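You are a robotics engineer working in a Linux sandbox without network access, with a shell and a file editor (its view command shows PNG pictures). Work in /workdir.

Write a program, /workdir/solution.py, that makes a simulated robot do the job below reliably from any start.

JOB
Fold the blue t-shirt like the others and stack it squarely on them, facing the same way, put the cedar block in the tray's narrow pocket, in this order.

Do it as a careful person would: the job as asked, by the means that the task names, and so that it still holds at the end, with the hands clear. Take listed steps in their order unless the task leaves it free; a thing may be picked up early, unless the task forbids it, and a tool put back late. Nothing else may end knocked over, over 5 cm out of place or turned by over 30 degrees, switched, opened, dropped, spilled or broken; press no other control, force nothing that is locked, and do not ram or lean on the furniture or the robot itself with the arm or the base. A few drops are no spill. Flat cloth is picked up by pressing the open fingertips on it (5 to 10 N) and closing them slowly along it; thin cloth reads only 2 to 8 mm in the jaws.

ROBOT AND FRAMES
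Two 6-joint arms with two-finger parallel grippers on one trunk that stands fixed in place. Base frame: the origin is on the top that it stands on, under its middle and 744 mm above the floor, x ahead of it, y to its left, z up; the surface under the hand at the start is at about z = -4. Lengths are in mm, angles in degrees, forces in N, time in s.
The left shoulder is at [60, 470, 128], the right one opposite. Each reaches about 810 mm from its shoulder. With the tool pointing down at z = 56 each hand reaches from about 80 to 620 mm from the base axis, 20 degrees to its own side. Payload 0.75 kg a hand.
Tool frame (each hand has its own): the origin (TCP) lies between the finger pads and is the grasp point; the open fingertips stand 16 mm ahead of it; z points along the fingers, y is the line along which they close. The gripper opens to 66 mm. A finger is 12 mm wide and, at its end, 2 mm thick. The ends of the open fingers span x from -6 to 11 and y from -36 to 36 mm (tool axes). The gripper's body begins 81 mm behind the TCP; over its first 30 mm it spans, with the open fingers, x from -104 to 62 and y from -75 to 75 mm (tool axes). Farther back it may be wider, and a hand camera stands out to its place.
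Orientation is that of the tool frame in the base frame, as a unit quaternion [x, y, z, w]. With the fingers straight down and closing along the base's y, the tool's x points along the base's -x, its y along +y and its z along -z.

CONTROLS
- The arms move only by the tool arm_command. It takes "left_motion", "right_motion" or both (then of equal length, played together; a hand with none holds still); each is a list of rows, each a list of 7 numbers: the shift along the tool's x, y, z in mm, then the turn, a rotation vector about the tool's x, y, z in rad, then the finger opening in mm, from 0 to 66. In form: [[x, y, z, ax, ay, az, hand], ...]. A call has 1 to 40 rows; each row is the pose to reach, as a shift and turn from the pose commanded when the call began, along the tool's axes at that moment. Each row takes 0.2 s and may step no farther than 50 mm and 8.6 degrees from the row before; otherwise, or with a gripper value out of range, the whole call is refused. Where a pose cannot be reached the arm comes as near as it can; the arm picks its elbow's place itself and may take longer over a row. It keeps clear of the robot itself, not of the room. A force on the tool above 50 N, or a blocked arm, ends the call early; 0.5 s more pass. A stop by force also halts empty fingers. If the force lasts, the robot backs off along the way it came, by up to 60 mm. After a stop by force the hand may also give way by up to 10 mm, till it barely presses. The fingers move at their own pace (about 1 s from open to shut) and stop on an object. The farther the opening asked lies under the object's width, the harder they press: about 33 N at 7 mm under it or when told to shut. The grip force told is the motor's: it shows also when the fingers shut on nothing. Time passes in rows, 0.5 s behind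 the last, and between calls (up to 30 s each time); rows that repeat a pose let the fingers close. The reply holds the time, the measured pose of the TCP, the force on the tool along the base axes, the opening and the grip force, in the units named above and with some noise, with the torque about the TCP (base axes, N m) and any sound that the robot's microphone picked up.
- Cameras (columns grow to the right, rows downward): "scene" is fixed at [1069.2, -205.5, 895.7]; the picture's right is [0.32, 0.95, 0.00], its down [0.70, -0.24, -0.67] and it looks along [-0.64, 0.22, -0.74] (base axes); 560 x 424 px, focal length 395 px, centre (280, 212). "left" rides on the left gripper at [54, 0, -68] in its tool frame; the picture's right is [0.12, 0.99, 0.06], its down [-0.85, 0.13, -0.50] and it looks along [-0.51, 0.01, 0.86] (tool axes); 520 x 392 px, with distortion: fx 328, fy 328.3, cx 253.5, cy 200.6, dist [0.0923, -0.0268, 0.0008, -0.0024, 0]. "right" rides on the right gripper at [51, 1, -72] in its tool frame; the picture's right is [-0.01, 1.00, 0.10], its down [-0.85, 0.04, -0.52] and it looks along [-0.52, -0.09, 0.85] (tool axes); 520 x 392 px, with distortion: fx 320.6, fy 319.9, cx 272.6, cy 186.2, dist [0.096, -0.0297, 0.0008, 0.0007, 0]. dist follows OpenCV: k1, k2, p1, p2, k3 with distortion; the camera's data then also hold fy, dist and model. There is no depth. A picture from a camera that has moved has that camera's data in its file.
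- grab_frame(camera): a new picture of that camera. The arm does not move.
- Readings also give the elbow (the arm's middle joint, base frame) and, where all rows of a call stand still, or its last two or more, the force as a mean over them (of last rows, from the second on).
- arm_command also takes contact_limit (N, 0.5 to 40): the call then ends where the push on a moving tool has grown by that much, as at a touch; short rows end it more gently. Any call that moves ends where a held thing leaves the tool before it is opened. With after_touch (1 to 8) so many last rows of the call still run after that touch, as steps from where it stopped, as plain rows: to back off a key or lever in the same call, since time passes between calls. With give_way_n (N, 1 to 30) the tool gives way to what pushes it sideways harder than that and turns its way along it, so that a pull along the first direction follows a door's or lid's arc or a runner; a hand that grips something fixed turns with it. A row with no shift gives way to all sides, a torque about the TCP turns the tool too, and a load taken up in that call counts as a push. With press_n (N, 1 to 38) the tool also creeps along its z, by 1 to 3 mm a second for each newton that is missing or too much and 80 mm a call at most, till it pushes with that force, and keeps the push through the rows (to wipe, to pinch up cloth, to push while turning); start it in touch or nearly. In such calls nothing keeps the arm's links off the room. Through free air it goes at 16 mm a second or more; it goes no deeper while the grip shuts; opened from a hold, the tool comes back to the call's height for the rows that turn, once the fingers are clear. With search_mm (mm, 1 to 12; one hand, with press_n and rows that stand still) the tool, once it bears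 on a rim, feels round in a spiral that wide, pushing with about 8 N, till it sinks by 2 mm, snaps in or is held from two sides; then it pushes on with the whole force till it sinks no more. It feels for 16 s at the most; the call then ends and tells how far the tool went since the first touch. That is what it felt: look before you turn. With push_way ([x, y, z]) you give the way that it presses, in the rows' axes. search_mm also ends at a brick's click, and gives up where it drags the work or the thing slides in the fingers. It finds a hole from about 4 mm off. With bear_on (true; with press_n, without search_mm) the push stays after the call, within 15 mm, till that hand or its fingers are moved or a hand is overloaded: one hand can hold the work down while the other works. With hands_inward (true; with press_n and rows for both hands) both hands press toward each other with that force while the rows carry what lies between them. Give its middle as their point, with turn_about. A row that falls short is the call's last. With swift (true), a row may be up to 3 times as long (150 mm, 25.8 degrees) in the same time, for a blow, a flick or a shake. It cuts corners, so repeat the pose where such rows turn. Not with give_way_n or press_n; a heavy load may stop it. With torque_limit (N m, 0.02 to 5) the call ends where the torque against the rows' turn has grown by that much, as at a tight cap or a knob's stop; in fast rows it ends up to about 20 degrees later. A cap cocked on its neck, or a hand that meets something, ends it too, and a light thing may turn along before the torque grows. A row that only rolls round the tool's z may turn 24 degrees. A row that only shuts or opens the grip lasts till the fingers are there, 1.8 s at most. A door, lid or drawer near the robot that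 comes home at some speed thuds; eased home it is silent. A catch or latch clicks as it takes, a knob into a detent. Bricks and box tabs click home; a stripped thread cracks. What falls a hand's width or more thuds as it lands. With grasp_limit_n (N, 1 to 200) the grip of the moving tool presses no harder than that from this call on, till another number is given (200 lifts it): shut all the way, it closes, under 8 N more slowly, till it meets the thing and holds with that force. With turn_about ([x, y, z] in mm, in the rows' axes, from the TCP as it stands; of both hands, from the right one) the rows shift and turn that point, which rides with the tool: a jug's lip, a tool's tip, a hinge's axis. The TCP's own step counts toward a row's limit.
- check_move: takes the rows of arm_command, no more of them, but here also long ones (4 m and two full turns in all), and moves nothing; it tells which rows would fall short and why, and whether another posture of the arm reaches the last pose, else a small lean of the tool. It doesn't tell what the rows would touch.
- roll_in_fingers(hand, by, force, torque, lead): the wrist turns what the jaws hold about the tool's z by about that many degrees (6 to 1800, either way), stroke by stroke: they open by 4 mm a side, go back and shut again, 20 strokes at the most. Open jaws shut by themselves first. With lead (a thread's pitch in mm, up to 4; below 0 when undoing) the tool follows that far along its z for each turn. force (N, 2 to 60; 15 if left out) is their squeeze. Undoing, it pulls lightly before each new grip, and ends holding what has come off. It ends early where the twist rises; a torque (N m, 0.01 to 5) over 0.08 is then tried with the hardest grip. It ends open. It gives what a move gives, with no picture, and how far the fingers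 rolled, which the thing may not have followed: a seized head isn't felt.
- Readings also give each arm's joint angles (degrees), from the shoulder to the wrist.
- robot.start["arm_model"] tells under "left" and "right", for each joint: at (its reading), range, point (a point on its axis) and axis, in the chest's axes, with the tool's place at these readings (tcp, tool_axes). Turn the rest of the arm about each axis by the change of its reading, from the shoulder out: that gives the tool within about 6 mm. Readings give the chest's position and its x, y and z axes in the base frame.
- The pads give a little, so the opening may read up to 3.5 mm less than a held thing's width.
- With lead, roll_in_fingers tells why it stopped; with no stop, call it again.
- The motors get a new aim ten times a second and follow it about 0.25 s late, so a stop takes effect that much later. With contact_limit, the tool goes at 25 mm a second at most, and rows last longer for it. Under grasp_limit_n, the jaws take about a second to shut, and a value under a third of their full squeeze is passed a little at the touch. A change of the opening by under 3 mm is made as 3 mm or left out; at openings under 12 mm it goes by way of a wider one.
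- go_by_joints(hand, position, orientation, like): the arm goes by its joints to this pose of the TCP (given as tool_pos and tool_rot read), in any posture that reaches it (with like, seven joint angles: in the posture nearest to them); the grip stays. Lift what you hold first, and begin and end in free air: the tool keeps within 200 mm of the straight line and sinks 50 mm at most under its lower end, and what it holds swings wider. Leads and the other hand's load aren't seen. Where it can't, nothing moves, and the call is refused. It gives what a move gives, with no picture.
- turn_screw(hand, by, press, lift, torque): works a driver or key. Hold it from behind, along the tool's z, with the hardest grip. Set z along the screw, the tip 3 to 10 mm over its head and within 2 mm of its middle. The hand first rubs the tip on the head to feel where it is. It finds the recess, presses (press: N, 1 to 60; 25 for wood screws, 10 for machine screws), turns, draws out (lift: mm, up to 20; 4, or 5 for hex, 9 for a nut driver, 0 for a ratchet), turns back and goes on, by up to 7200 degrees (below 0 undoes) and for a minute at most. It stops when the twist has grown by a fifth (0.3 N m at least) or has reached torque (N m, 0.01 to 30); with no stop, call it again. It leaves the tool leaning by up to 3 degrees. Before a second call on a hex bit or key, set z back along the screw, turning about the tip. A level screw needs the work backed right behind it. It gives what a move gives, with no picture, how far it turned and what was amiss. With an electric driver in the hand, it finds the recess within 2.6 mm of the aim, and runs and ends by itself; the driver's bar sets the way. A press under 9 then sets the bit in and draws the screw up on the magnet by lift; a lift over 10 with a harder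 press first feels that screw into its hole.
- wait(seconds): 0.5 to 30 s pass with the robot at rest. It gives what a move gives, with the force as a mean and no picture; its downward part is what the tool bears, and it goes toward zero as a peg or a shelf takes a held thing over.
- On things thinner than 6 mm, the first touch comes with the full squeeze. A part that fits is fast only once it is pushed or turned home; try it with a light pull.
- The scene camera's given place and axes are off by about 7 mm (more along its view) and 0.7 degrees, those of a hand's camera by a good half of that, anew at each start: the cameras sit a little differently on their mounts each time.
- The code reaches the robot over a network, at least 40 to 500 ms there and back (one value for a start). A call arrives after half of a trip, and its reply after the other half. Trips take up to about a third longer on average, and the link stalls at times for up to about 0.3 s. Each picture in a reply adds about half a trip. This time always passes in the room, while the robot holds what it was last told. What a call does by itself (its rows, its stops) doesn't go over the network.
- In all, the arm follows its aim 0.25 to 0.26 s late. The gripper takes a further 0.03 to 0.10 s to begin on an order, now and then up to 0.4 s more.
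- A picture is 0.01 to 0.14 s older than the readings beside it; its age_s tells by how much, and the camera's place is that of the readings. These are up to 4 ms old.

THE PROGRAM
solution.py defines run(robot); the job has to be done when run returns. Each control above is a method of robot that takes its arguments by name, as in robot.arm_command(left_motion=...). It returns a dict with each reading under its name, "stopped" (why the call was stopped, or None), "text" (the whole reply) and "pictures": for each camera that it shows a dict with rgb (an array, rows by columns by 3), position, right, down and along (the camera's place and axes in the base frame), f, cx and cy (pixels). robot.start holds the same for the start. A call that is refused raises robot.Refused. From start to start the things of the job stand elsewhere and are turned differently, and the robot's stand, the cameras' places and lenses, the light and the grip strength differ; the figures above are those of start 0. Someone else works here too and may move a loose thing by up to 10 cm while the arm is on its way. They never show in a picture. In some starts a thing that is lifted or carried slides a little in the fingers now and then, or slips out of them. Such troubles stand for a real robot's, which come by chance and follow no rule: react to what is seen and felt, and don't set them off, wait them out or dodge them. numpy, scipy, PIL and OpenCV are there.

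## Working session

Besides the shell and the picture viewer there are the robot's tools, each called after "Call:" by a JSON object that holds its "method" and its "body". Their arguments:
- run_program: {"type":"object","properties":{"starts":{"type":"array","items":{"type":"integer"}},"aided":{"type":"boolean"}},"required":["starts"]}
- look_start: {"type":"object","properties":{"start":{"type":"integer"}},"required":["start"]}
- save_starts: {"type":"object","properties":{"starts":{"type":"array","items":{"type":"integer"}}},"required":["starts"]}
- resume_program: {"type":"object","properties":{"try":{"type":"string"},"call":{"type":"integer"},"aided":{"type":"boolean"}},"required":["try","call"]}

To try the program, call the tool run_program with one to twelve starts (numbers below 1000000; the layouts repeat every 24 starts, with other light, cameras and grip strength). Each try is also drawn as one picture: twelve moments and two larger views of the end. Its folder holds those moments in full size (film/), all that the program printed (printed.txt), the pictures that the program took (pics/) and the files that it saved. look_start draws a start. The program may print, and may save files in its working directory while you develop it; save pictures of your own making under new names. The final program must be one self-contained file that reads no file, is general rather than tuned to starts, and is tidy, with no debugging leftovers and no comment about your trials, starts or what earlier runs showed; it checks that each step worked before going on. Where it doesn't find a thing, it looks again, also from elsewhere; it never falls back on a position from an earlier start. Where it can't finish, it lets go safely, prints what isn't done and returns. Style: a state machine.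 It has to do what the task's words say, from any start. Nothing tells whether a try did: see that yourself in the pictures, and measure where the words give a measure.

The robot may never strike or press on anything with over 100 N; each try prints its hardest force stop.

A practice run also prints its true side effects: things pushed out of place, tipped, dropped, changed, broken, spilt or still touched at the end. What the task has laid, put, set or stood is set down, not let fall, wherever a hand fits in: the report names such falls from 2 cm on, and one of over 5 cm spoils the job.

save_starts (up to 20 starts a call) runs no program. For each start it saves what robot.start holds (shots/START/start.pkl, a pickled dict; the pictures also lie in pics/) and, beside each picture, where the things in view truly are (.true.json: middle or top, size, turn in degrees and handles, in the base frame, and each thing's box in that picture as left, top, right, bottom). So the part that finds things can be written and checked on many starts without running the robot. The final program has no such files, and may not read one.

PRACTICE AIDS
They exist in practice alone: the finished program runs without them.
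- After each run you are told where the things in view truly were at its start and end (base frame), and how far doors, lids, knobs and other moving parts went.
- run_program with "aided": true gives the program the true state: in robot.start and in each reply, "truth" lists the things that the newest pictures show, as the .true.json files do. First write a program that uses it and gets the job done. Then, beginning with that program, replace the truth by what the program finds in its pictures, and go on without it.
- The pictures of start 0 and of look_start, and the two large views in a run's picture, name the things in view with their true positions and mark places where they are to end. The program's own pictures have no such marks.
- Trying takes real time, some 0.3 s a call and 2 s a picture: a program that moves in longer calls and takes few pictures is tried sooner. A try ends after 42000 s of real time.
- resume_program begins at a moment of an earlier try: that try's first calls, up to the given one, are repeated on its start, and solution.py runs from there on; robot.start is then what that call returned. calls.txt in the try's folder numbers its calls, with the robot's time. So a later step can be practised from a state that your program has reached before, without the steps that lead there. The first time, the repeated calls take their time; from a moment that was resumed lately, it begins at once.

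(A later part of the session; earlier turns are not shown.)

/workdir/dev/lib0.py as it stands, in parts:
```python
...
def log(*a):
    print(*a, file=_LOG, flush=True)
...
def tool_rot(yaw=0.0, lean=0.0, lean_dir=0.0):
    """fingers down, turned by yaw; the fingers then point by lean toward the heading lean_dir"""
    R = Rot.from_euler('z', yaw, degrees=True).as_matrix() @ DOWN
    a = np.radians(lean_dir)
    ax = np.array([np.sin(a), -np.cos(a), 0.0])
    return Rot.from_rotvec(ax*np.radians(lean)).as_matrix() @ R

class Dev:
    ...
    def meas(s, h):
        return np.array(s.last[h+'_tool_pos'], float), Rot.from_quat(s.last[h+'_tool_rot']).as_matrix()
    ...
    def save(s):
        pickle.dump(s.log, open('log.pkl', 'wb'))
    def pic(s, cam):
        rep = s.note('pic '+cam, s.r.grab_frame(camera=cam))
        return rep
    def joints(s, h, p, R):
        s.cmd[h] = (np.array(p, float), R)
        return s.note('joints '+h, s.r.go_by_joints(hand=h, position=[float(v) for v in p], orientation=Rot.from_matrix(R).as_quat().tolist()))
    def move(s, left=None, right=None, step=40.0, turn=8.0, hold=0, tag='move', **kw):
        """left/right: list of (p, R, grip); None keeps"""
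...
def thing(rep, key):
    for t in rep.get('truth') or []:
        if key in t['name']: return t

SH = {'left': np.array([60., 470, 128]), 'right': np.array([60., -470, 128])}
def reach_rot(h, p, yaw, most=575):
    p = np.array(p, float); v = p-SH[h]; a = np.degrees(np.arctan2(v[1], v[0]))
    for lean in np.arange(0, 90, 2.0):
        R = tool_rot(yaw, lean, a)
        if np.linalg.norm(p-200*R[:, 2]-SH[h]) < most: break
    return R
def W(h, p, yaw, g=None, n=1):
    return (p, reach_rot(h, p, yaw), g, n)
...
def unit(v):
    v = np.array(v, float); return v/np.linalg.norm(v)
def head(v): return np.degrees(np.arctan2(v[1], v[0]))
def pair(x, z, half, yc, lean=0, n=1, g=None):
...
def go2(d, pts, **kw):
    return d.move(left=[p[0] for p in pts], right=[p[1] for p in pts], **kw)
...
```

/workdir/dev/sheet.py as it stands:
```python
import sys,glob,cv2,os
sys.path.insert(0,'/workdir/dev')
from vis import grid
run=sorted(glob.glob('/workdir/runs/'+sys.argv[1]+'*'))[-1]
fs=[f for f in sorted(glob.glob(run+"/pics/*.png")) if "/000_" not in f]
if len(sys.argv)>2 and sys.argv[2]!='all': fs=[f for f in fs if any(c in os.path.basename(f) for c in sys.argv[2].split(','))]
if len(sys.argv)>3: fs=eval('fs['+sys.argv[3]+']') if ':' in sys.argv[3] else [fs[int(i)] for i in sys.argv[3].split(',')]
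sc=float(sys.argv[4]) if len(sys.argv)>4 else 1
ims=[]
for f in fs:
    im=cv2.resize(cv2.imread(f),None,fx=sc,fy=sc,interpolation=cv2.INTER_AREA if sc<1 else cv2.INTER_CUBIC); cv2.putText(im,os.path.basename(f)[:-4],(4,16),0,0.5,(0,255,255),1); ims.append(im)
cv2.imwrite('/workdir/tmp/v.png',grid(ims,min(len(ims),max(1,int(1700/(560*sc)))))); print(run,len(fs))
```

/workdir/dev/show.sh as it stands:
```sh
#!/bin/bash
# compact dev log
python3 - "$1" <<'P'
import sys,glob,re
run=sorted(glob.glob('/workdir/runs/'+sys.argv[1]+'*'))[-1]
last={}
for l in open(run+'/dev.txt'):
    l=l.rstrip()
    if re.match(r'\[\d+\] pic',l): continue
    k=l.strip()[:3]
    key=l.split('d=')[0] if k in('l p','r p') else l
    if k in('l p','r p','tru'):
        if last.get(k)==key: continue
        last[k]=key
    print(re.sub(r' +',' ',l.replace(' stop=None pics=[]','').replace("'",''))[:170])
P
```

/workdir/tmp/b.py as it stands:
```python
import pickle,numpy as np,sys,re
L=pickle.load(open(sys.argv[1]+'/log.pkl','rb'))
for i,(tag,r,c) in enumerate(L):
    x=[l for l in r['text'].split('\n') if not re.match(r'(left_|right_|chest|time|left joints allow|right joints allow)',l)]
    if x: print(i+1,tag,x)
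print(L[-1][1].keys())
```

View /workdir/tmp/v.png

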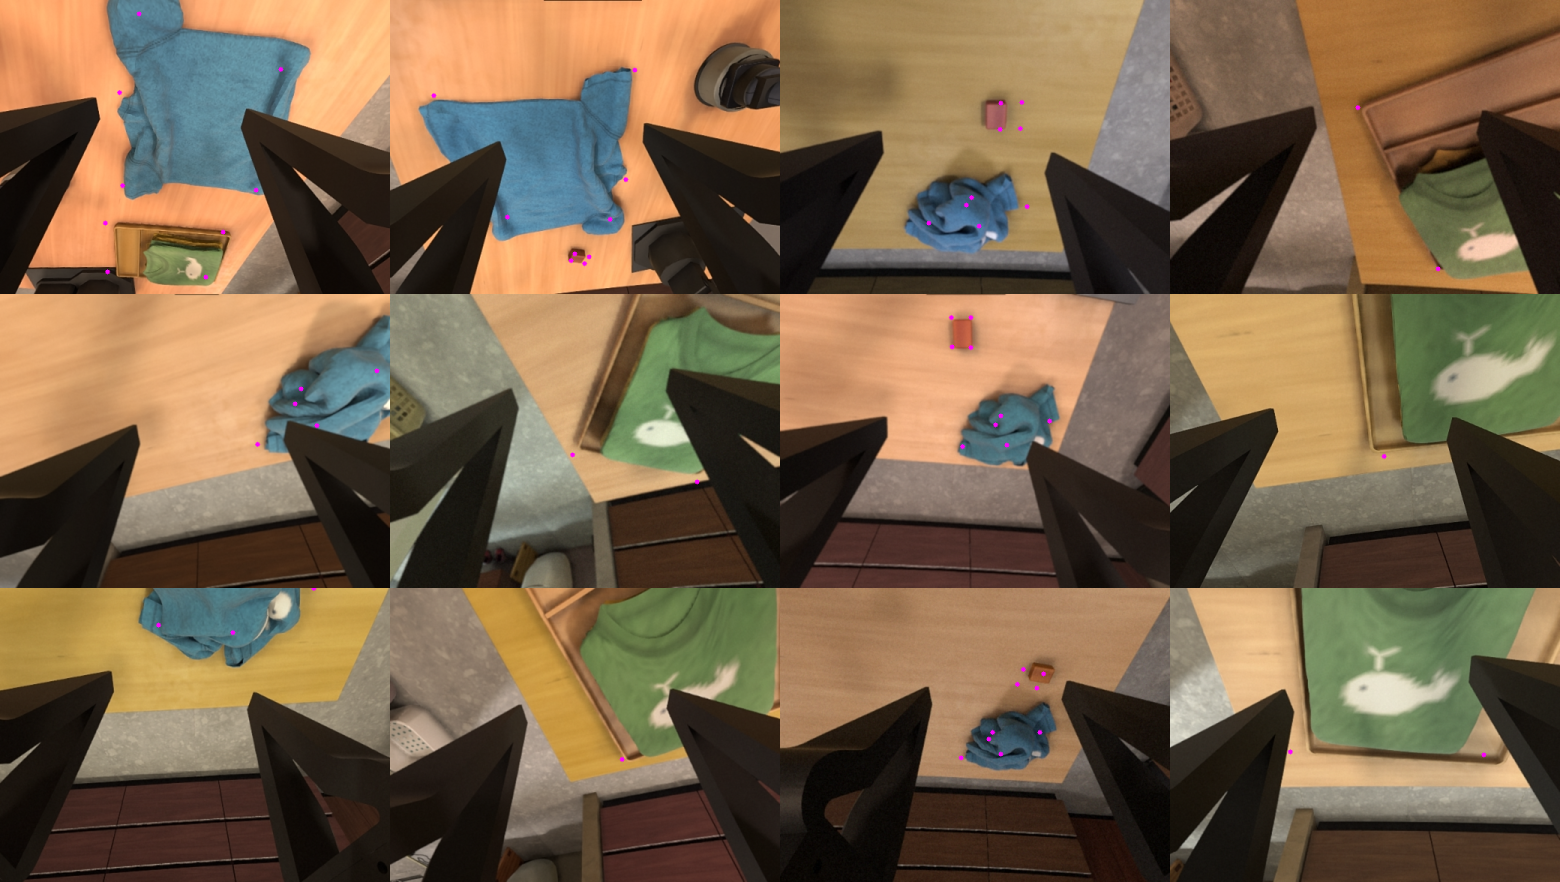

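```bash
cd /workdir; cat >> dev/lib0.py <<'E'
def level_rot(h, p, yaw, most=582):
    """lean only about the closing line"""
    p = np.array(p, float); v = p-SH[h]
    a = yaw if np.cos(np.radians(yaw-head(v))) > 0 else yaw+180
    for lean in np.arange(0, 50, 1.0):
        R = tool_rot(yaw, lean, a)
        if np.linalg.norm(p-200*R[:, 2]-SH[h]) < most: break
    return R
def pinch3(d, spec, zt, w=36, high=90, press=6):
    """spec: hand -> (xy, yaw, shift while closing)"""
    Rs = {h: level_rot(h, [*s[0], zt+60], s[1]) for h, s in spec.items()}
    d.move(**{h: [W(h, [*s[0], zt+high], s[1], w), ([*s[0], zt+58], Rs[h], w)] for h, s in spec.items()}, step=48, tag='over')
    e = {h: d.meas(h)[0]-d.cmd[h][0] for h in spec}
    d.move(**{h: [(np.array([*s[0], zt+24])-e[h], None, w, 2)] for h, s in spec.items()}, tag='near')
    d.move(**{h: [(None, None, w, 4), (d.cmd[h][0]+[*s[2], 0], None, 12, 3), (None, None, 0)] for h, s in spec.items()}, press_n=press, tag='pinch')
def fold(d, h, a, b, yaw, zt, top, z1=30, n=7, op=30):
    a, b = np.array(a, float), np.array(b, float)
    pts = []
    for t in np.linspace(0, np.pi, n+1)[1:]:
        u = (1-np.cos(t))/2
        pts.append(W(h, [*(a+(b-a)*u), zt+28+(z1-28)*u+top*np.sin(t)], yaw))
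    v = unit(b-a)
    d.move(**{h: pts+[(None, None, op), W(h, [*(b+v*10), zt+70], yaw), W(h, [*(b+v*10), zt+120], yaw)]}, step=48, tag='fold')
def look(d, c, z=300, hands=('left', 'right')):
    ways = {}
    for h in ('left', 'right'):
        sg = 1 if h == 'left' else -1
        ways[h] = [([c[0], c[1]+sg*230, z], tool_rot(-90*sg), 66)]
    d.move(**ways, step=48, tag='look')
    for h in hands: d.pic(h)
    return d.pic('scene')
def frame(sh):
    hl, hr, sr, sl = [np.array(p[:2]) for p in sh['own_corners']]
    n = np.array(sh['neck'][:2]); u = unit((hl+hr)/2-n); v = np.array([-u[1], u[0]])
    return hl, hr, sl, sr, n, u, v
E
cat > dev/e6.py <<'E'
def run(robot):
    d = Dev(robot)
    try:
        zt = -3; yc = 90
        for h in d.cmd: d.cmd[h] = (d.cmd[h][0]+[0, 0, 14], tool_rot(-90 if h == 'left' else 90))
        sh = thing(d.pic('scene'), 'blue')
        a, b = np.array(sh['own_corners'][0][:2]), np.array(sh['own_corners'][1][:2])
        pinch3(d, {'left': (a+[-8, -14], -90, [-10, 0]), 'right': (b+[-8, 14], 90, [-10, 0])}, zt)
        go2(d, [pair(400, 130, 120, 55), pair(300, 270, 126, 60), pair(230, 420, 126, yc), pair(140, 420, 126, yc)], step=45); d.pic('scene')
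        go2(d, [pair(140, 380, 126, yc), pair(270, 250, 126, yc), pair(430, 100, 126, yc), pair(520, 25, 126, yc), pair(520, 25, 126, yc, g=40), pair(525, 90, 130, yc)], step=45)
        hl, hr, sl, sr, n, u, v = frame(thing(look(d, (310, yc)), 'blue'))
        A = head(u)
        pinch3(d, {'left': (hl-u*15-v*8, A, -v*10), 'right': (hr-u*15+v*8, A, v*10)}, zt)
        m = (hl+hr)/2-u*15
        d.pic('left'); d.pic('right')
        fold(d, 'left', d.meas('left')[0][:2], m+v*48, A, zt, 45); d.move(left=[W('left', [400, 350, 150], 0)], step=48)
        fold(d, 'right', d.meas('right')[0][:2], m-v*48, A, zt, 45)
        look(d, (310, yc))
    finally:
        d.save()
E
cat dev/lib0.py dev/e6.py > solution.py
```

```text
(no output)
```

Call:
{"method": "resume_program", "body": {"try": "008_start4", "call": 37, "aided": true}}

```text
start 4: the program ran to its end; ended at 104 s after 23 calls; force stops 0; side effects: none; picture: runs/009_start4/film.png
truly, at the start (base frame, mm): blue whale t-shirt middle [507.0, 362.0, 27.0], its own corners (two of the hem, then the upper outer ends) [[475.0, 353.0, 5.0], [500.0, 344.0, -2.0], [559.0, 271.0, -2.0], [488.0, 464.0, -2.0]], the middle of its top edge [553.0, 375.0, -2.0], 21% lying open; cedar block middle [326.0, 426.0, 7.0], turned -29.0 degrees; tray's narrow pocket top [164.0, -270.0, 1.0], turned 86.0 degrees; folded green t-shirt middle [321.0, -283.0, 31.0]; folded yellow t-shirt middle [323.0, -280.0, 11.0]; bamboo wardrobe tray middle [288.0, -279.0, 4.0], turned 86.0 degrees
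truly, at the end (base frame, mm): blue whale t-shirt middle [347.0, 124.0, 4.0], its own corners (two of the hem, then the upper outer ends) [[528.0, 183.0, 15.0], [497.0, 50.0, 15.0], [184.0, -67.0, 5.0], [302.0, 251.0, -2.0]], the middle of its top edge [182.0, 162.0, -2.0], 72% lying open; cedar block middle [326.0, 426.0, 7.0], turned -29.0 degrees; tray's narrow pocket top [164.0, -270.0, 1.0], turned 86.0 degrees; folded green t-shirt middle [321.0, -283.0, 31.0]; folded yellow t-shirt middle [323.0, -280.0, 11.0]; bamboo wardrobe tray middle [288.0, -279.0, 4.0], turned 86.0 degrees
```

```bash
cd /workdir; dev/show.sh 009 | tail -42; python3 dev/sheet.py 009 all -9:
```

```text
 r p=[438.1 -56.9 13.4] d=[ 3. -5.4 -22.4] e=[-0.2 0.2 -0.3] F=[0.5, -0.3, 7.7] w=3.1 g=13.2
 truth {centre: [289, 82, 3], top_z: 27, own_corners: [[415, 176, -3], [437, -71, -2], [212, -123, 2], [212, 335, 7]], lies_open: 0.6, neck: [320, 102, 2]}
[5] move n=14 t=68.4 real=133
 l p=[176.4 211.7 411.8] d=[36.4 -4.3 -8.2] e=[-1.1 -0.8 -0.2] F=[3.2, -4.6, 4.4] w=4.9 g=33.1
 r p=[140.8 -30. 405.4] d=[ 0.8 6. -14.6] e=[-2.3 0.1 0.4] F=[-0.3, 1.7, -1.5] w=2.9 g=11.9
 truth {centre: [151, 141, 217], top_z: 412, own_corners: [[181, 229, 392], [140, -38, 386], [134, -35, 58], [164, 284, 108]], lies_open: 0.14, neck: [130, 202, 35]}
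 SHORT [left hand out of reach, approached as far as the arm can: row 14 (row 14: joint 5 at its end (1 is at the shoulder); short by 33.0 mm and 2.0 degrees)]
 truth {centre: [146, 140, 217], top_z: 411, own_corners: [[181, 229, 392], [141, -38, 386], [119, -35, 59], [155, 283, 108]], lies_open: 0.16, neck: [120, 202, 36]}
[7] move n=18 t=73.1 real=169
 l p=[518.1 221.9 69.7] d=[ -6.9 1.9 -20.3] e=[0.4 1.9 0.3] F=[0.0, -1.0, -2.8] w=39.8 g=0.1
 r p=[517.4 -41.9 63.2] d=[ -7.6 -1.9 -26.8] e=[-1.8 2. 0.3] F=[4.2, 4.8, -1.5] w=39.8 g=0.1
 truth {centre: [330, 131, 4], top_z: 40, own_corners: [[491, 236, 0], [523, -46, -2], [175, -67, 5], [258, 257, -2]], lies_open: 0.8, neck: [169, 148, 10]}
[8] look n=7 t=75.1 real=172
 l p=[312. 325. 294.1] d=[ 2. 5. -5.9] e=[-0.3 0.2 0.3] F=[4.6, -0.3, 2.5] w=66.0 g=0.1
 r p=[ 313.6 -144.2 284.6] d=[ 3.6 -4.2 -15.4] e=[-1.9 1.1 -0.2] F=[0.7, -0.9, -2.2] w=65.5 g=0.1
[12] over n=16 t=79.1 real=176
 l p=[475.1 232.3 53.4] d=[ 0.2 1.9 -1.6] e=[-0.6 0. 0.1] F=[0.9, -0.8, 0.5] w=36.4 g=0.0
 r p=[505.7 -41.5 42.9] d=[ -3.7 -5.7 -12.1] e=[-0.7 1.7 0.2] F=[-7.2, -9.3, -0.5] w=35.6 g=0.1
[13] near n=2 t=80.1 real=180
 l p=[475.3 231.6 20.8] d=[ 0.5 3.1 -1.8] e=[-0.5 0. 0.3] F=[0.0, 0.8, 1.5] w=36.4 g=0.0
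 r p=[510.4 -37.6 21.7] d=[ -2.7 -7.6 -11.4] e=[-1.3 1.5 0. ] F=[-7.3, -7.8, 0.2] w=35.6 g=0.0
 truth {centre: [330, 131, 4], top_z: 40, own_corners: [[492, 235, 0], [524, -46, -2], [175, -67, 5], [258, 257, -2]], lies_open: 0.8, neck: [169, 148, 10]}
[14] pinch n=8 t=87.1 real=247
 l p=[475.9 224. 15.1] d=[ 2.7 5.3 -7.5] e=[-0.6 -0.4 0.5] F=[-2.9, 2.9, 7.3] w=3.4 g=32.2
 r p=[521.2 -23.7 20.9] d=[ 6.5 -3.5 -12.2] e=[-0.1 0.1 -0.1] F=[-7.7, -8.1, 8.6] w=3.1 g=7.3
 truth {centre: [334, 131, 4], top_z: 37, own_corners: [[501, 224, 0], [536, -35, 2], [181, -67, 5], [262, 258, -2]], lies_open: 0.78, neck: [178, 148, 5]}
[17] fold n=11 t=94.8 real=315
 l p=[501.2 141.1 94.2] d=[ -1.3 5.9 -22.8] e=[0.8 1.7 0.1] F=[4.2, -2.0, -1.2] w=30.4 g=0.1
 r p=[521.2 -23.7 21. ] d=[ 6.5 -3.5 0.1] e=[-0.1 0.1 -0.1] F=[-7.3, -8.6, 7.1] w=3.1 g=7.4
 truth {centre: [348, 123, 4], top_z: 41, own_corners: [[528, 184, 15], [536, -35, 2], [184, -67, 5], [302, 251, -2]], lies_open: 0.74, neck: [182, 162, -2]}
[18] move n=6 t=96.5 real=327
 l p=[400.1 350.3 138.4] d=[ 0.1 0.3 -11.6] e=[-0.5 0.9 0.6] F=[4.3, -1.2, 0.4] w=30.4 g=0.0
 r p=[521.2 -23.6 21. ] d=[ 6.5 -3.4 0.1] e=[-0.1 0.1 -0.1] F=[-7.3, -7.8, 8.1] w=3.1 g=6.9
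 truth {centre: [348, 123, 4], top_z: 41, own_corners: [[528, 183, 15], [536, -35, 2], [184, -67, 5], [302, 251, -2]], lies_open: 0.74, neck: [182, 162, -2]}
[19] fold n=14 t=100.3 real=352
 l p=[399. 350.7 137.8] d=[ -1. 0.7 -12.2] e=[-0.3 1. 0.5] F=[5.4, -1.7, 0.9] w=30.4 g=0.1
 r p=[487.4 51.1 85.7] d=[ 7.1 -7.8 -31.3] e=[-2.2 1.5 -0.3] F=[8.3, 10.3, 0.0] w=29.9 g=0.0
 truth {centre: [347, 124, 4], top_z: 40, own_corners: [[528, 183, 15], [497, 51, 15], [184, -67, 5], [302, 251, -2]], lies_open: 0.72, neck: [182, 162, -2]}
[20] look n=14 t=103.7 real=357
 l p=[310.6 324.2 286.1] d=[ 0.6 4.2 -13.9] e=[0.1 1.1 1.1] F=[-0.2, -0.4, -3.1] w=66.0 g=0.1
 r p=[ 320.2 -141.8 284.4] d=[ 10.2 -1.8 -15.6] e=[-1.4 1.4 -1. ] F=[3.9, 3.7, 1.0] w=63.7 g=0.0
 truth {centre: [347, 124, 4], top_z: 40, own_corners: [[528, 183, 15], [497, 50, 15], [184, -67, 5], [302, 251, -2]], lies_open: 0.72, neck: [182, 162, -2]}
/workdir/runs/009_start4 9
```

View /workdir/tmp/v.png

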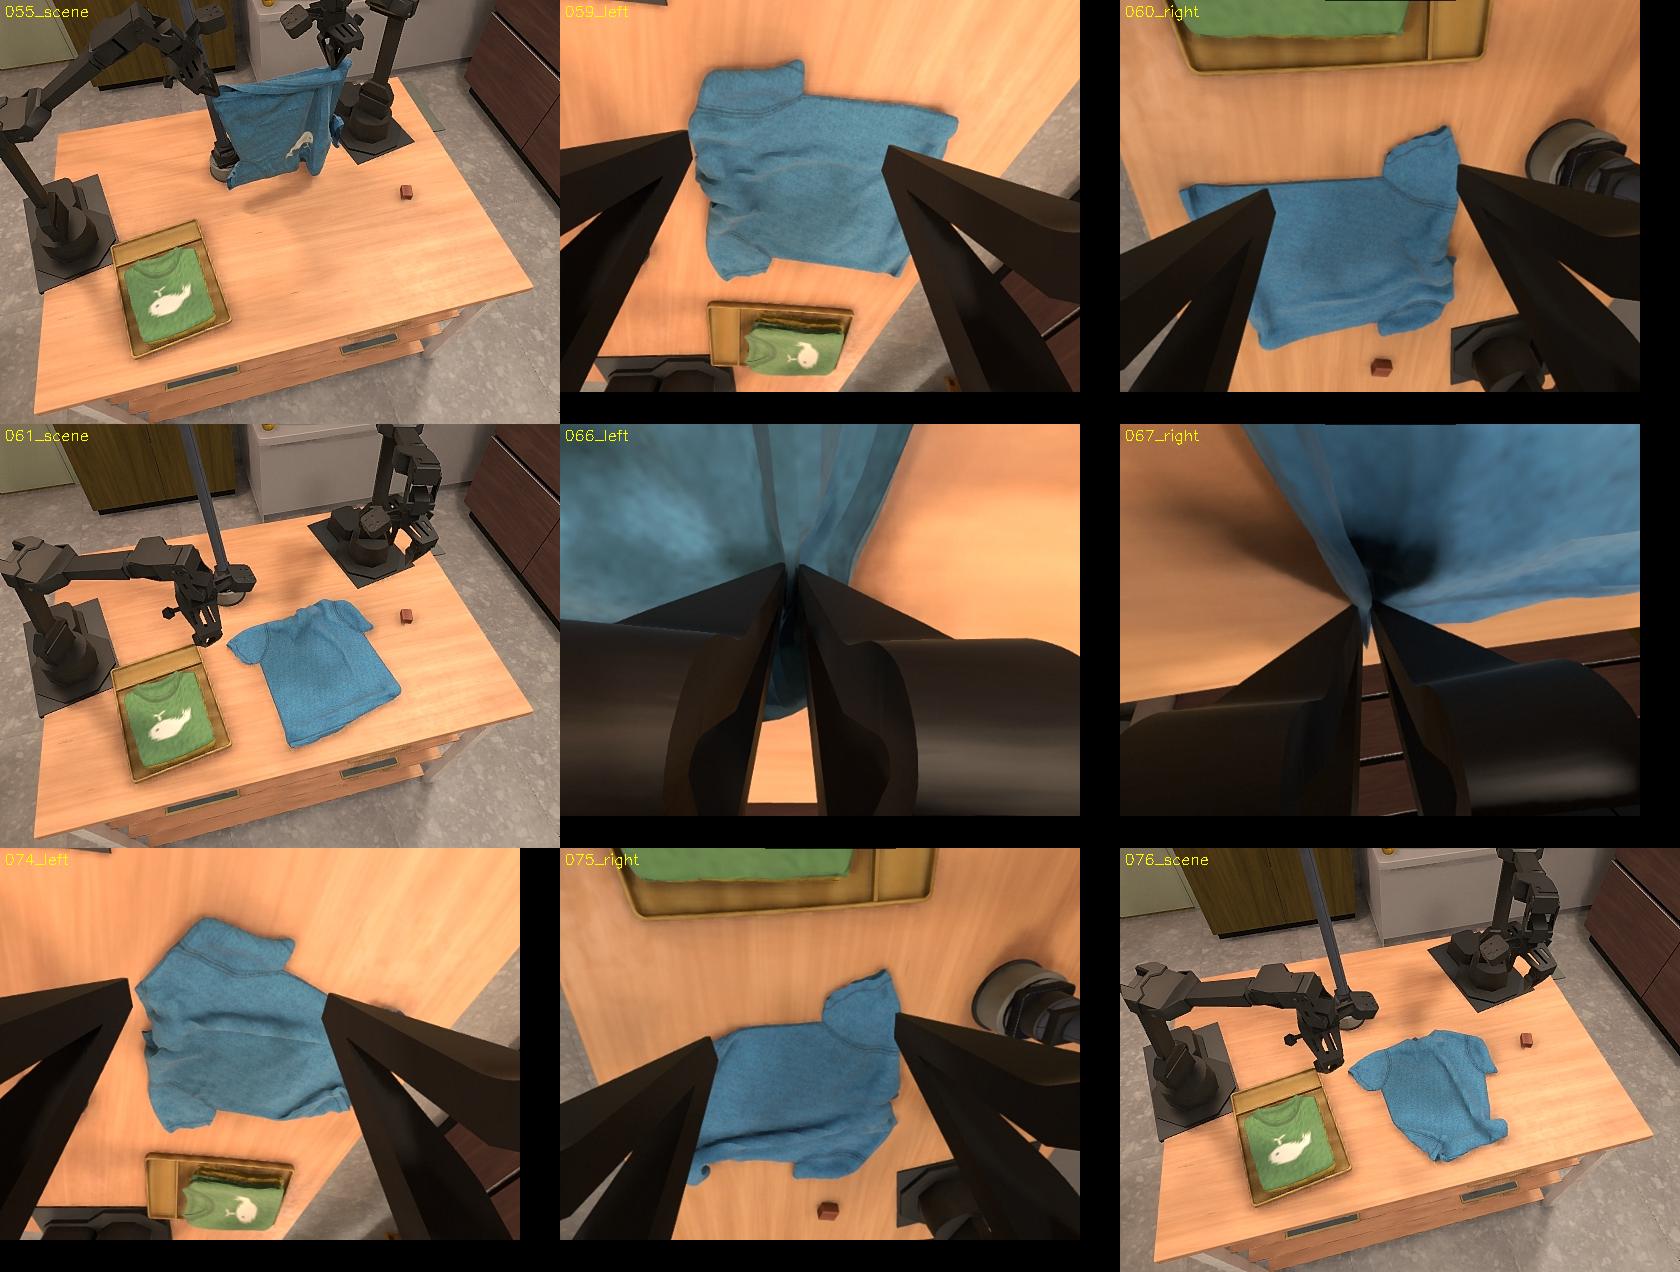

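```bash
cd /workdir; cat >> dev/lib0.py <<'E'
def pinch4(d, spec, zt, w=36, high=90, press=6):
    Rs = {h: level_rot(h, [*s[0], zt+60], s[1], 575) for h, s in spec.items()}
    d.move(**{h: [W(h, [*s[0], zt+high], s[1], w), ([*s[0], zt+62], Rs[h], w)] for h, s in spec.items()}, step=48, tag='over')
    e = {h: d.meas(h)[0]-d.cmd[h][0] for h in spec}
    d.move(**{h: [(np.array([*s[0], zt])-Rs[h][:, 2]*25-e[h], None, w, 2)] for h, s in spec.items()}, tag='near')
    d.move(**{h: [(None, None, w, 5), (None, None, 0)] for h, s in spec.items()}, press_n=press, tag='pinch')
def tuck(d, pts, out, yaw, zt, path, stretch=4):
    pinch4(d, {h: (p, yaw) for h, p in pts.items()}, zt)
    m = (pts['left']+pts['right'])/2
    def way(h, path):
        p = pts[h]+unit(pts[h]-m)*stretch
        res = []
        for o, z, g in path:
            tip = np.array([*(p+out*o), zt+z]); R = reach_rot(h, tip+[0, 0, 12], yaw, 580)
            res.append((tip-R[:, 2]*16, R, g))
        return res
    d.move(**{h: way(h, path[0]) for h in pts}, step=40, tag='lift'); d.pic('scene')
    d.move(**{h: way(h, path[1]) for h in pts}, step=40, tag='lay')
def frame_up(sh):
    hl, hr, sr, sl = [np.array(p[:2]) for p in sh['own_corners']]
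    n = np.array(sh['neck'][:2]); m = (hl+hr)/2; u = unit(n-m); v = np.array([-u[1], u[0]])
    return hl, hr, m, n, u, v
E
cat > dev/e7.py <<'E'
def run(robot):
    d = Dev(robot)
    try:
        zt = -3; yc = 90
        for h in d.cmd: d.cmd[h] = (d.cmd[h][0]+[0, 0, 14], tool_rot(-90 if h == 'left' else 90))
        sh = thing(d.pic('scene'), 'blue')
        a, b = np.array(sh['own_corners'][0][:2]), np.array(sh['own_corners'][1][:2])
        pinch4(d, {'left': (a+[2, -4], -90), 'right': (b+[0, 12], 90)}, zt)
        go2(d, [pair(400, 130, 122, 55), pair(330, 270, 128, 60), pair(330, 420, 130, 70), pair(480, 420, 130, 70)], step=45); d.pic('scene')
        go2(d, [pair(485, 380, 130, 70), pair(380, 250, 130, yc), pair(220, 100, 130, yc), pair(125, 25, 130, yc), pair(125, 25, 130, yc, g=30), pair(125, 90, 130, yc)], step=45)
        hl, hr, m, n, u, v = frame_up(thing(look(d, (310, yc)), 'blue'))
        A = head(u)
        tuck(d, {'left': hr+unit(hl-hr)*55+u*12, 'right': n-v*88-u*15}, -v, A, zt,
             [[(-30, 90, 0), (-80, 185, 0)], [(-30, 110, 0), (40, 40, 0), (80, 12, 0), (80, 12, 25), (85, 70, 25)]])
        hl, hr, m, n, u, v = frame_up(thing(look(d, (310, 30)), 'blue'))
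    finally:
        d.save()
E
cat dev/lib0.py dev/e7.py > solution.py
```

```text
(no output)
```

Call:
{"method": "resume_program", "body": {"try": "008_start4", "call": 37, "aided": true}}

```text
start 4: the program ran to its end; ended at 89 s after 21 calls; force stops 0; side effects: none; picture: runs/010_start4/film.png
truly, at the start (base frame, mm): blue whale t-shirt middle [507.0, 362.0, 27.0], its own corners (two of the hem, then the upper outer ends) [[475.0, 353.0, 5.0], [500.0, 344.0, -2.0], [559.0, 271.0, -2.0], [488.0, 464.0, -2.0]], the middle of its top edge [553.0, 375.0, -2.0], 21% lying open; cedar block middle [326.0, 426.0, 7.0], turned -29.0 degrees; tray's narrow pocket top [164.0, -270.0, 1.0], turned 86.0 degrees; folded green t-shirt middle [321.0, -283.0, 31.0]; folded yellow t-shirt middle [323.0, -280.0, 11.0]; bamboo wardrobe tray middle [288.0, -279.0, 4.0], turned 86.0 degrees
truly, at the end (base frame, mm): blue whale t-shirt middle [301.0, 107.0, 5.0], its own corners (two of the hem, then the upper outer ends) [[148.0, 187.0, 5.0], [125.0, -33.0, 13.0], [422.0, -58.0, 2.0], [418.0, 263.0, -2.0]], the middle of its top edge [460.0, 128.0, -1.0], 66% lying open; cedar block middle [326.0, 426.0, 7.0], turned -29.0 degrees; tray's narrow pocket top [164.0, -270.0, 1.0], turned 86.0 degrees; folded green t-shirt middle [321.0, -283.0, 31.0]; folded yellow t-shirt middle [323.0, -280.0, 11.0]; bamboo wardrobe tray middle [288.0, -279.0, 4.0], turned 86.0 degrees
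```

```bash
cd /workdir; dev/show.sh 010 | grep -A3 -e pinch -e SHORT -e look | cut -c1-160; python3 dev/sheet.py 010 all -8: 0.75
```

```text
[4] pinch n=6 t=60.4 real=28
 l p=[426.5 169.5 16.8] d=[ -0.7 2.1 -21. ] e=[ 0.3 0.3 -0.3] F=[-3.9, 1.8, 7.4] w=3.9 g=32.6
 r p=[449.4 -55.6 12.9] d=[ -3.8 0.7 -21.3] e=[-0.1 0.7 -0.3] F=[2.1, 3.6, 9.2] w=2.6 g=33.1
 truth {centre: [294, 81, 2], top_z: 27, own_corners: [[428, 172, -3], [448, -66, 0], [222, -126, 2], [216, 334, 7]], lies_open: 0.6, neck: [324, 101, 3]}
--
[8] look n=7 t=70.9 real=97
 l p=[309.4 324.4 293.3] d=[-0.6 4.4 -6.7] e=[0.4 0.7 0.2] F=[-3.5, 2.9, -2.8] w=66.0 g=0.0
 r p=[ 308.5 -144. 296. ] d=[-1.5 -4. -4. ] e=[-1.1 0.7 -0.3] F=[-5.3, -4.7, -4.3] w=65.8 g=0.1
[12] over n=17 t=75.3 real=102
--
[14] pinch n=6 t=82.9 real=168
 l p=[147.4 11.6 16.4] d=[ 3.8 1. -8. ] e=[-0.3 -0.1 0.3] F=[0.3, 0.0, 8.0] w=6.5 g=4.3
 r p=[444.5 35.7 19.7] d=[ 1.9 -7.5 -7. ] e=[-1.8 0.6 -0.5] F=[-6.6, -11.5, 7.6] w=0.8 g=4.5
 truth {centre: [309, 114, 5], top_z: 37, own_corners: [[148, 214, 4], [141, -20, 26], [422, -58, 2], [434, 259, -2]], lies_open: 0.67, neck: [461, 128, -1]}
--
 SHORT [right hand out of reach, approached as far as the arm can: row 2 (row 2: the arm is stretched; short by 11.0 mm and 3.0 degrees)]
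[18] look n=13 t=89.0 real=201
 l p=[308.3 256.4 285.4] d=[ -1.7 -3.6 -14.6] e=[0.2 1.2 0.5] F=[-0.8, -0.7, -1.6] w=66.0 g=0.0
 r p=[ 312.9 -196.7 290.5] d=[ 2.9 3.3 -9.5] e=[-0.2 0.2 -0.3] F=[4.8, 4.3, 2.4] w=65.8 g=0.0
 truth {centre: [301, 107, 5], top_z: 37, own_corners: [[148, 187, 5], [125, -33, 13], [422, -58, 2], [418, 263, -2]], lies_open: 0.66, neck: [460, 128, -1]}
/workdir/runs/010_start4 8
```

View /workdir/tmp/v.png

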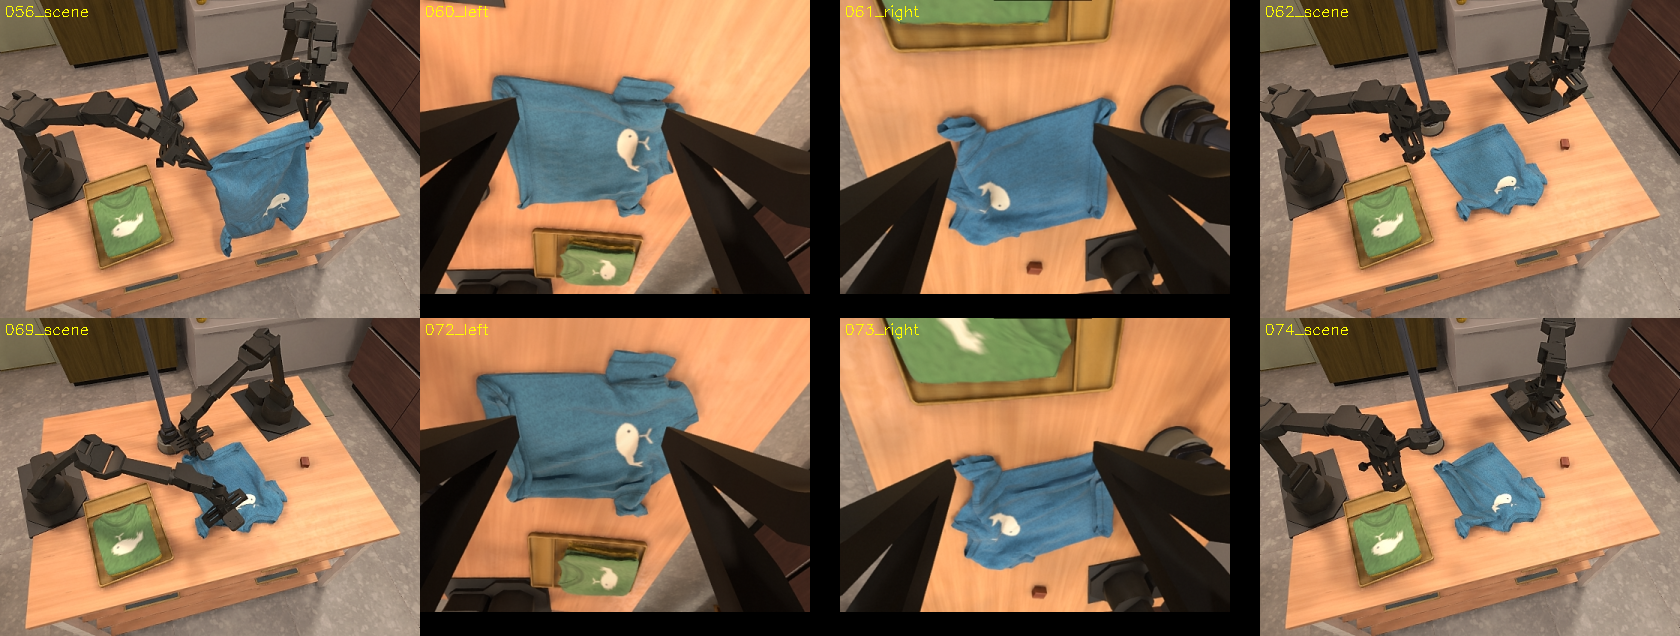

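```bash
cd /workdir; python3 tmp/b.py runs/010_start4 | cut -c1-400 | head -5; python3 tmp/b.py runs/009_start4 | cut -c1-400 | head -3; dev/show.sh 010 | sed -n '/\[12\]/,/\[18\]/p' | grep -v truth
cat > dev/kin.py <<'E'
import numpy as np
from scipy.spatial.transform import Rotation as Rot
UP, FORE, HAND, BEND = 305.94, 300.0, 199.7, np.radians(11.31)
def ik(h, p, R):
    sg = 1 if h == 'left' else -1
    w = np.asarray(p) - HAND*R[:, 2] - [60, 470*sg, 128]
    q1 = np.arctan2(w[1], w[0]); r = np.hypot(w[0], w[1]); D = np.hypot(r, w[2])
    c = np.clip((D*D-UP*UP-FORE*FORE)/(2*UP*FORE), -1, 1); e = np.arccos(c)
    a = np.arctan2(r, w[2]) - np.arctan2(FORE*np.sin(e), UP+FORE*c)
    F = Rot.from_euler('ZY', [q1, a+e]).as_matrix()
    M = F.T @ R
    q5 = np.arccos(np.clip(M[2, 2], -1, 1)); q4 = np.arctan2(M[1, 2], M[0, 2]); q6 = np.arctan2(M[2, 1], -M[2, 0])
    return np.degrees([q1, a-BEND, e+BEND, q4, q5, q6])
E
cat > tmp/d.py <<'E'
import sys,pickle; sys.path.insert(0,'dev')
from kin import *
np.set_printoptions(suppress=True,linewidth=200,precision=2)
L=pickle.load(open('runs/005_start12/log.pkl','rb'))
for h,idx in(('left',range(0,9)),('right',list(range(49,58))+list(range(61,72)))):
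    pq=None
    for i in idx:
        tag,r,c=L[i]
        qm=ik(h,r[h+'_tool_pos'],Rot.from_quat(r[h+'_tool_rot']).as_matrix()); qr=np.delete(r[h+'_joint angles'],2)
        qc=ik(h,*c[h])
        if pq is None: print(qm,qr); pq=qc
        s=np.array([-1,1,1,-1,1,-1]) if h=='left' else 1
        print(h,'dq',qc-pq,'err',qr*s-qc); pq=qc
E
python3 tmp/d.py
```

```text
1 pic scene ['taken']
6 pic scene ['taken']
9 pic left ['taken']
10 pic right ['taken']
11 pic scene ['taken']
1 pic scene ['taken']
5 move n=14 ['left hand out of reach, approached as far as the arm can: row 14 (row 14: joint 5 at its end (1 is at the shoulder); short by 33.0 mm and 2.0 degrees)']
6 pic scene ['taken']
[12] over n=17 t=75.3 real=102
 l p=[148.4 17.8 56.6] d=[ 2.4 3.6 -2.4] e=[0.6 0. 0. ] F=[0.5, -1.2, 1.7] w=36.4 g=0.1
 r p=[454.3 32.9 49.3] d=[-1.6 -6. -9.7] e=[-1.6 1. -0.1] F=[-4.2, -8.4, 0.8] w=35.1 g=0.0
[13] near n=2 t=76.3 real=104
 l p=[146.9 14.4 21.7] d=[ 3.3 3.8 -2.7] e=[0.6 0. 0.1] F=[0.7, 0.1, 2.3] w=36.4 g=0.0
 r p=[442.8 38.5 23.7] d=[ 0.2 -4.7 -3. ] e=[-1. 0.7 -0.4] F=[1.1, -0.7, 1.4] w=35.1 g=0.0
[14] pinch n=6 t=82.9 real=168
 l p=[147.4 11.6 16.4] d=[ 3.8 1. -8. ] e=[-0.3 -0.1 0.3] F=[0.3, 0.0, 8.0] w=6.5 g=4.3
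 r p=[444.5 35.7 19.7] d=[ 1.9 -7.5 -7. ] e=[-1.8 0.6 -0.5] F=[-6.6, -11.5, 7.6] w=0.8 g=4.5
[15] lift n=7 t=84.6 real=182 stop=stopped in row 4 (right hand): the held thing left the tool; the commanded pose is now the measured one pics=[]
 l p=[141.5 39.3 68.4] d=[ 8.4 -54.1 -129.6] e=[1.7 0.3 0.3] F=[0.5, -1.0, 0.0] w=2.6 g=32.6
 r p=[450.2 53.9 58.9] d=[ 6.4 -54. -132.5] e=[-24.9 7.4 -3.8] F=[2.8, 5.1, 1.1] w=0.0 g=0.0
[17] lay n=11 t=85.8 real=191
 l p=[147.8 8.4 105.3] d=[-3.7 79. 22.3] e=[1.6 0.3 0.3] F=[-0.9, 7.1, -1.1] w=2.6 g=33.2
 r p=[454.5 45.4 102.4] d=[-12.9 92.7 19.6] e=[ 3.8 -11.1 -0.8] F=[-1.8, -1.6, 0.8] w=0.0 g=0.1
 SHORT [right hand out of reach, approached as far as the arm can: row 2 (row 2: the arm is stretched; short by 11.0 mm and 3.0 degrees)]
[18] look n=13 t=89.0 real=201
[-42.3   -6.12 102.76   0.03  83.62   2.  ] [ 42.2  -6.1 102.7   0.   83.7  -2.1]
left dq [0. 0. 0. 0. 0. 0.] err [ 0.31  0.07  0.21 -0.    0.02 -0.39]
left dq [-8.5  -8.49 18.38 -0.   -9.89 -8.5 ] err [ 0.41  1.16 -0.47  0.    0.4   0.51]
left dq [  0.     3.71   6.67   0.   -10.38   0.  ] err [ 0.41  0.36 -0.44 -0.    0.28  0.31]
left dq [ 0.   -3.71 -6.67 -0.   10.38 -0.  ] err [ 0.31  1.06  1.13  0.   -0.5   0.31]
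left dq [ 0.  -1.9 -8.   0.   9.9  0. ] err [ 0.21  0.86  1.23 -0.   -0.39  0.31]
left dq [ 0.   1.9  8.  -0.  -9.9 -0. ] err [0.31 0.26 0.03 0.   0.1  0.31]
left dq [  0.    10.76  12.76   0.   -23.51   0.  ] err [ 0.41  0.31  0.08 -0.    0.01  0.21]
left dq [0. 0. 0. 0. 0. 0.] err [ 0.31  0.41  0.28 -0.   -0.29  0.21]
left dq [ 0.    2.99  1.52 -0.   -4.5   0.  ] err [ 0.41  0.22  0.16  0.   -0.18  0.21]
[ 51.14 -13.73 120.81  -0.12  73.9    6.25] [ 51.1 -13.8 120.8  -0.1  73.9   6.1]
right dq [0. 0. 0. 0. 0. 0.] err [ 0.09  0.86 -0.07 -0.1   0.1   0.09]
right dq [  0.     3.71   6.67  -0.   -10.38  -0.  ] err [ 0.09  0.16 -0.14 -0.1   0.28  0.19]
right dq [ 0.   -3.71 -6.67  0.   10.38  0.  ] err [ 0.09  1.06  0.93 -0.1  -0.1   0.19]
right dq [ 0.  -1.9 -8.  -0.   9.9 -0. ] err [ 0.09  1.06  1.13 -0.1  -0.19  0.09]
right dq [ 0.   1.9  8.   0.  -9.9  0. ] err [ 0.09 -0.04 -0.07 -0.1   0.4   0.09]
right dq [  0.    10.76  12.76  -0.   -23.51  -0.  ] err [ 0.09  0.21 -0.52 -0.1   0.61  0.09]
right dq [0. 0. 0. 0. 0. 0.] err [ 0.09  0.41 -0.42 -0.1   0.41  0.09]
right dq [ 0.    2.99  1.52  0.   -4.5  -0.  ] err [ 0.09  0.42 -0.24 -0.1   0.22  0.09]
right dq [ 0.    1.28  0.53  0.   -1.81  0.  ] err [ 0.09  0.44 -0.37 -0.1   0.23  0.09]
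right dq [ 0.   -6.94 -3.82 -0.   10.77  0.  ] err [ 0.09  1.28  0.96 -0.1  -0.24  0.09]
right dq [0. 0. 0. 0. 0. 0.] err [ 0.09  1.18  0.76 -0.1  -0.04  0.09]
right dq [  6.02  23.53 -49.63  -0.    26.1    6.02] err [-0.53  0.75  1.39 -0.1  -0.64 -0.43]
right dq [ 0.    2.27  6.39  0.   -8.66 -0.  ] err [-0.33  0.78 -0.1  -0.1   0.02 -0.23]
right dq [ 0.   -2.27 -6.39  0.    8.66  0.  ] err [-0.33  2.05  0.99 -0.1  -0.34 -0.23]
right dq [ 0.   -0.81 -8.39  0.    9.2  -0.  ] err [-0.13  2.16  0.48 -0.1   0.06 -0.13]
right dq [ 0.    0.81  8.39 -0.   -9.2   0.  ] err [-0.13  1.25 -0.11 -0.1   0.16 -0.13]
right dq [  0.     6.68  11.78   0.   -18.46  -0.  ] err [-0.13  0.67 -0.29 -0.1   0.32 -0.13]
right dq [0. 0. 0. 0. 0. 0.] err [-0.13  0.67 -0.19 -0.1   0.12 -0.13]
right dq [ 0.    1.84  1.28  0.   -3.12 -0.  ] err [-0.13  0.43 -0.07 -0.1   0.14 -0.13]
right dq [ 0.    0.78  0.44  0.   -1.22  0.  ] err [-0.13  0.55 -0.01 -0.1   0.16 -0.13]
```

```bash
cd /workdir; cat > dev/e8.py <<'E'
def run(robot):
    d = Dev(robot)
    rng = np.random.default_rng(1)
    zt = thing(robot.start, 'cedar')['foot_top_z'][0]
    try:
        for h, sg in (('left', 1), ('right', -1)):
            d.joints(h, [330, 480*sg, 280], tool_rot(0))
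        for h, sg in (('left', 1), ('right', -1)):
            poses = []
            while len(poses) < 26:
                p = np.array([rng.uniform(160, 520), sg*rng.uniform(0, 420), rng.uniform(150, 340)])
                yaw = -sg*rng.uniform(-70, 130)
                R = tool_rot(yaw, rng.uniform(0, 30), rng.uniform(0, 360))
                q = ik(h, p, R)
                if np.linalg.norm(p-200*R[:, 2]-SH[h]) < 575 and 25 < q[4] < 115 and np.linalg.norm((p-SH[h])[:2]) > 260 and np.linalg.norm((p-100*R[:, 2])[:2]) > 220 and abs(q[5]) < 150:
                    poses.append((yaw, p, R))
            poses.sort(key=lambda a: a[0])
            for yaw, p, R in poses:
                r = d.move(**{h: [(p, R, 66)]}, step=48, tag='cal '+h)
                if 'out of reach' in r['text']: d.joints(h, p, R)
                d.pic(h)
            d.joints(h, [300, 150*sg, 150], tool_rot(0))
            for xy, yaw, w in (([300, 130*sg], 0, 0), ([300, 130*sg], 0, 66), ([300, 130*sg], -90*sg, 66), ([170, 150*sg], -90*sg, 0), ([170, -60*sg], -90*sg, 0), ([400, 0], -45*sg, 0), ([470, 100*sg], 0, 0)):
                R = tool_rot(yaw)
                d.move(**{h: [([*xy, zt+70], R, w), ([*xy, zt+40], R, w)]}, step=48, tag='pre '+h)
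                d.move(**{h: [([*xy, zt], None, w)]}, step=5, contact_limit=4, tag='touch '+h)
                d.pic('scene')
                d.joints(h, [*xy, zt+70], R)
            for xy, yaw in (([300, 130*sg], 0), ([460, -30*sg], 0)):
                pinch4(d, {h: (xy, yaw)}, zt)
                d.move(**{h: [(d.cmd[h][0]-d.cmd[h][1][:, 2]*40, None, 30)]}, tag='off')
                d.joints(h, [300, 150*sg, 150], tool_rot(0))
            d.joints(h, [330, 480*sg, 280], tool_rot(0))
    finally:
        d.save()
E
cat dev/lib0.py dev/kin.py dev/e8.py > solution.py
```

```text
(no output)
```

Call:
{"method": "run_program", "body": {"starts": [0,17,7], "aided": true}}

```text
start 0: the program ran to its end; ended at 207 s after 186 calls; force stops 0; side effects: none; picture: runs/011_start0/film.png
truly, at the start (base frame, mm): blue whale t-shirt middle [613.0, 427.0, 26.0], its own corners (two of the hem, then the upper outer ends) [[581.0, 417.0, 4.0], [606.0, 409.0, -3.0], [667.0, 338.0, -3.0], [591.0, 528.0, -3.0]], the middle of its top edge [658.0, 442.0, -3.0], 21% lying open; cedar block middle [403.0, 456.0, 7.0], turned -170.0 degrees; tray's narrow pocket top [443.0, -392.0, 1.0], turned 113.0 degrees; bamboo wardrobe tray middle [557.0, -343.0, 4.0], turned 113.0 degrees; folded green t-shirt middle [608.0, -343.0, 30.0]; folded yellow t-shirt middle [590.0, -328.0, 10.0]
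truly, at the end (base frame, mm): blue whale t-shirt middle [613.0, 427.0, 26.0], its own corners (two of the hem, then the upper outer ends) [[581.0, 417.0, 4.0], [606.0, 409.0, -3.0], [667.0, 338.0, -3.0], [591.0, 528.0, -3.0]], the middle of its top edge [658.0, 442.0, -3.0], 21% lying open; cedar block middle [403.0, 456.0, 7.0], turned -170.0 degrees; tray's narrow pocket top [443.0, -392.0, 1.0], turned 113.0 degrees; bamboo wardrobe tray middle [557.0, -343.0, 4.0], turned 113.0 degrees; folded green t-shirt middle [608.0, -343.0, 30.0]; folded yellow t-shirt middle [590.0, -328.0, 10.0]

start 17: the program ran to its end; ended at 274 s after 186 calls; force stops 0; side effects: none; picture: runs/011_start17/film.png
truly, at the start (base frame, mm): blue whale t-shirt middle [581.0, 341.0, 30.0], its own corners (two of the hem, then the upper outer ends) [[549.0, 332.0, 8.0], [574.0, 323.0, 1.0], [635.0, 252.0, 1.0], [560.0, 443.0, 1.0]], the middle of its top edge [626.0, 356.0, 1.0], 21% lying open; cedar block middle [416.0, 396.0, 10.0], turned -104.0 degrees; tray's narrow pocket top [287.0, -400.0, 5.0], turned 78.0 degrees; folded green t-shirt middle [436.0, -453.0, 35.0]; folded yellow t-shirt middle [439.0, -451.0, 15.0]; bamboo wardrobe tray middle [415.0, -427.0, 8.0], turned 78.0 degrees
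truly, at the end (base frame, mm): blue whale t-shirt middle [581.0, 341.0, 30.0], its own corners (two of the hem, then the upper outer ends) [[549.0, 332.0, 8.0], [574.0, 323.0, 1.0], [635.0, 252.0, 1.0], [560.0, 443.0, 1.0]], the middle of its top edge [626.0, 356.0, 1.0], 21% lying open; cedar block middle [416.0, 396.0, 10.0], turned -104.0 degrees; tray's narrow pocket top [287.0, -400.0, 5.0], turned 78.0 degrees; folded green t-shirt middle [436.0, -453.0, 35.0]; folded yellow t-shirt middle [439.0, -451.0, 15.0]; bamboo wardrobe tray middle [415.0, -427.0, 8.0], turned 78.0 degrees

start 7: the program ran to its end; ended at 206 s after 186 calls; force stops 0; side effects: none; picture: runs/011_start7/film.png
truly, at the start (base frame, mm): blue whale t-shirt middle [611.0, 355.0, 28.0], its own corners (two of the hem, then the upper outer ends) [[582.0, 336.0, 6.0], [609.0, 335.0, -1.0], [688.0, 285.0, -2.0], [560.0, 445.0, -1.0]], the middle of its top edge [649.0, 382.0, -1.0], 21% lying open; cedar block middle [449.0, 430.0, 8.0], turned 146.0 degrees; tray's narrow pocket top [327.0, -396.0, 2.0], turned 88.0 degrees
truly, at the end (base frame, mm): blue whale t-shirt middle [611.0, 355.0, 28.0], its own corners (two of the hem, then the upper outer ends) [[582.0, 336.0, 6.0], [609.0, 335.0, -1.0], [688.0, 285.0, -2.0], [560.0, 445.0, -1.0]], the middle of its top edge [649.0, 382.0, -1.0], 21% lying open; cedar block middle [449.0, 430.0, 8.0], turned 146.0 degrees; tray's narrow pocket top [327.0, -396.0, 2.0], turned 88.0 degrees; folded green t-shirt middle [478.0, -402.0, 32.0]; bamboo wardrobe tray middle [446.0, -400.0, 5.0], turned 88.0 degrees; folded yellow t-shirt middle [480.0, -399.0, 12.0]
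```

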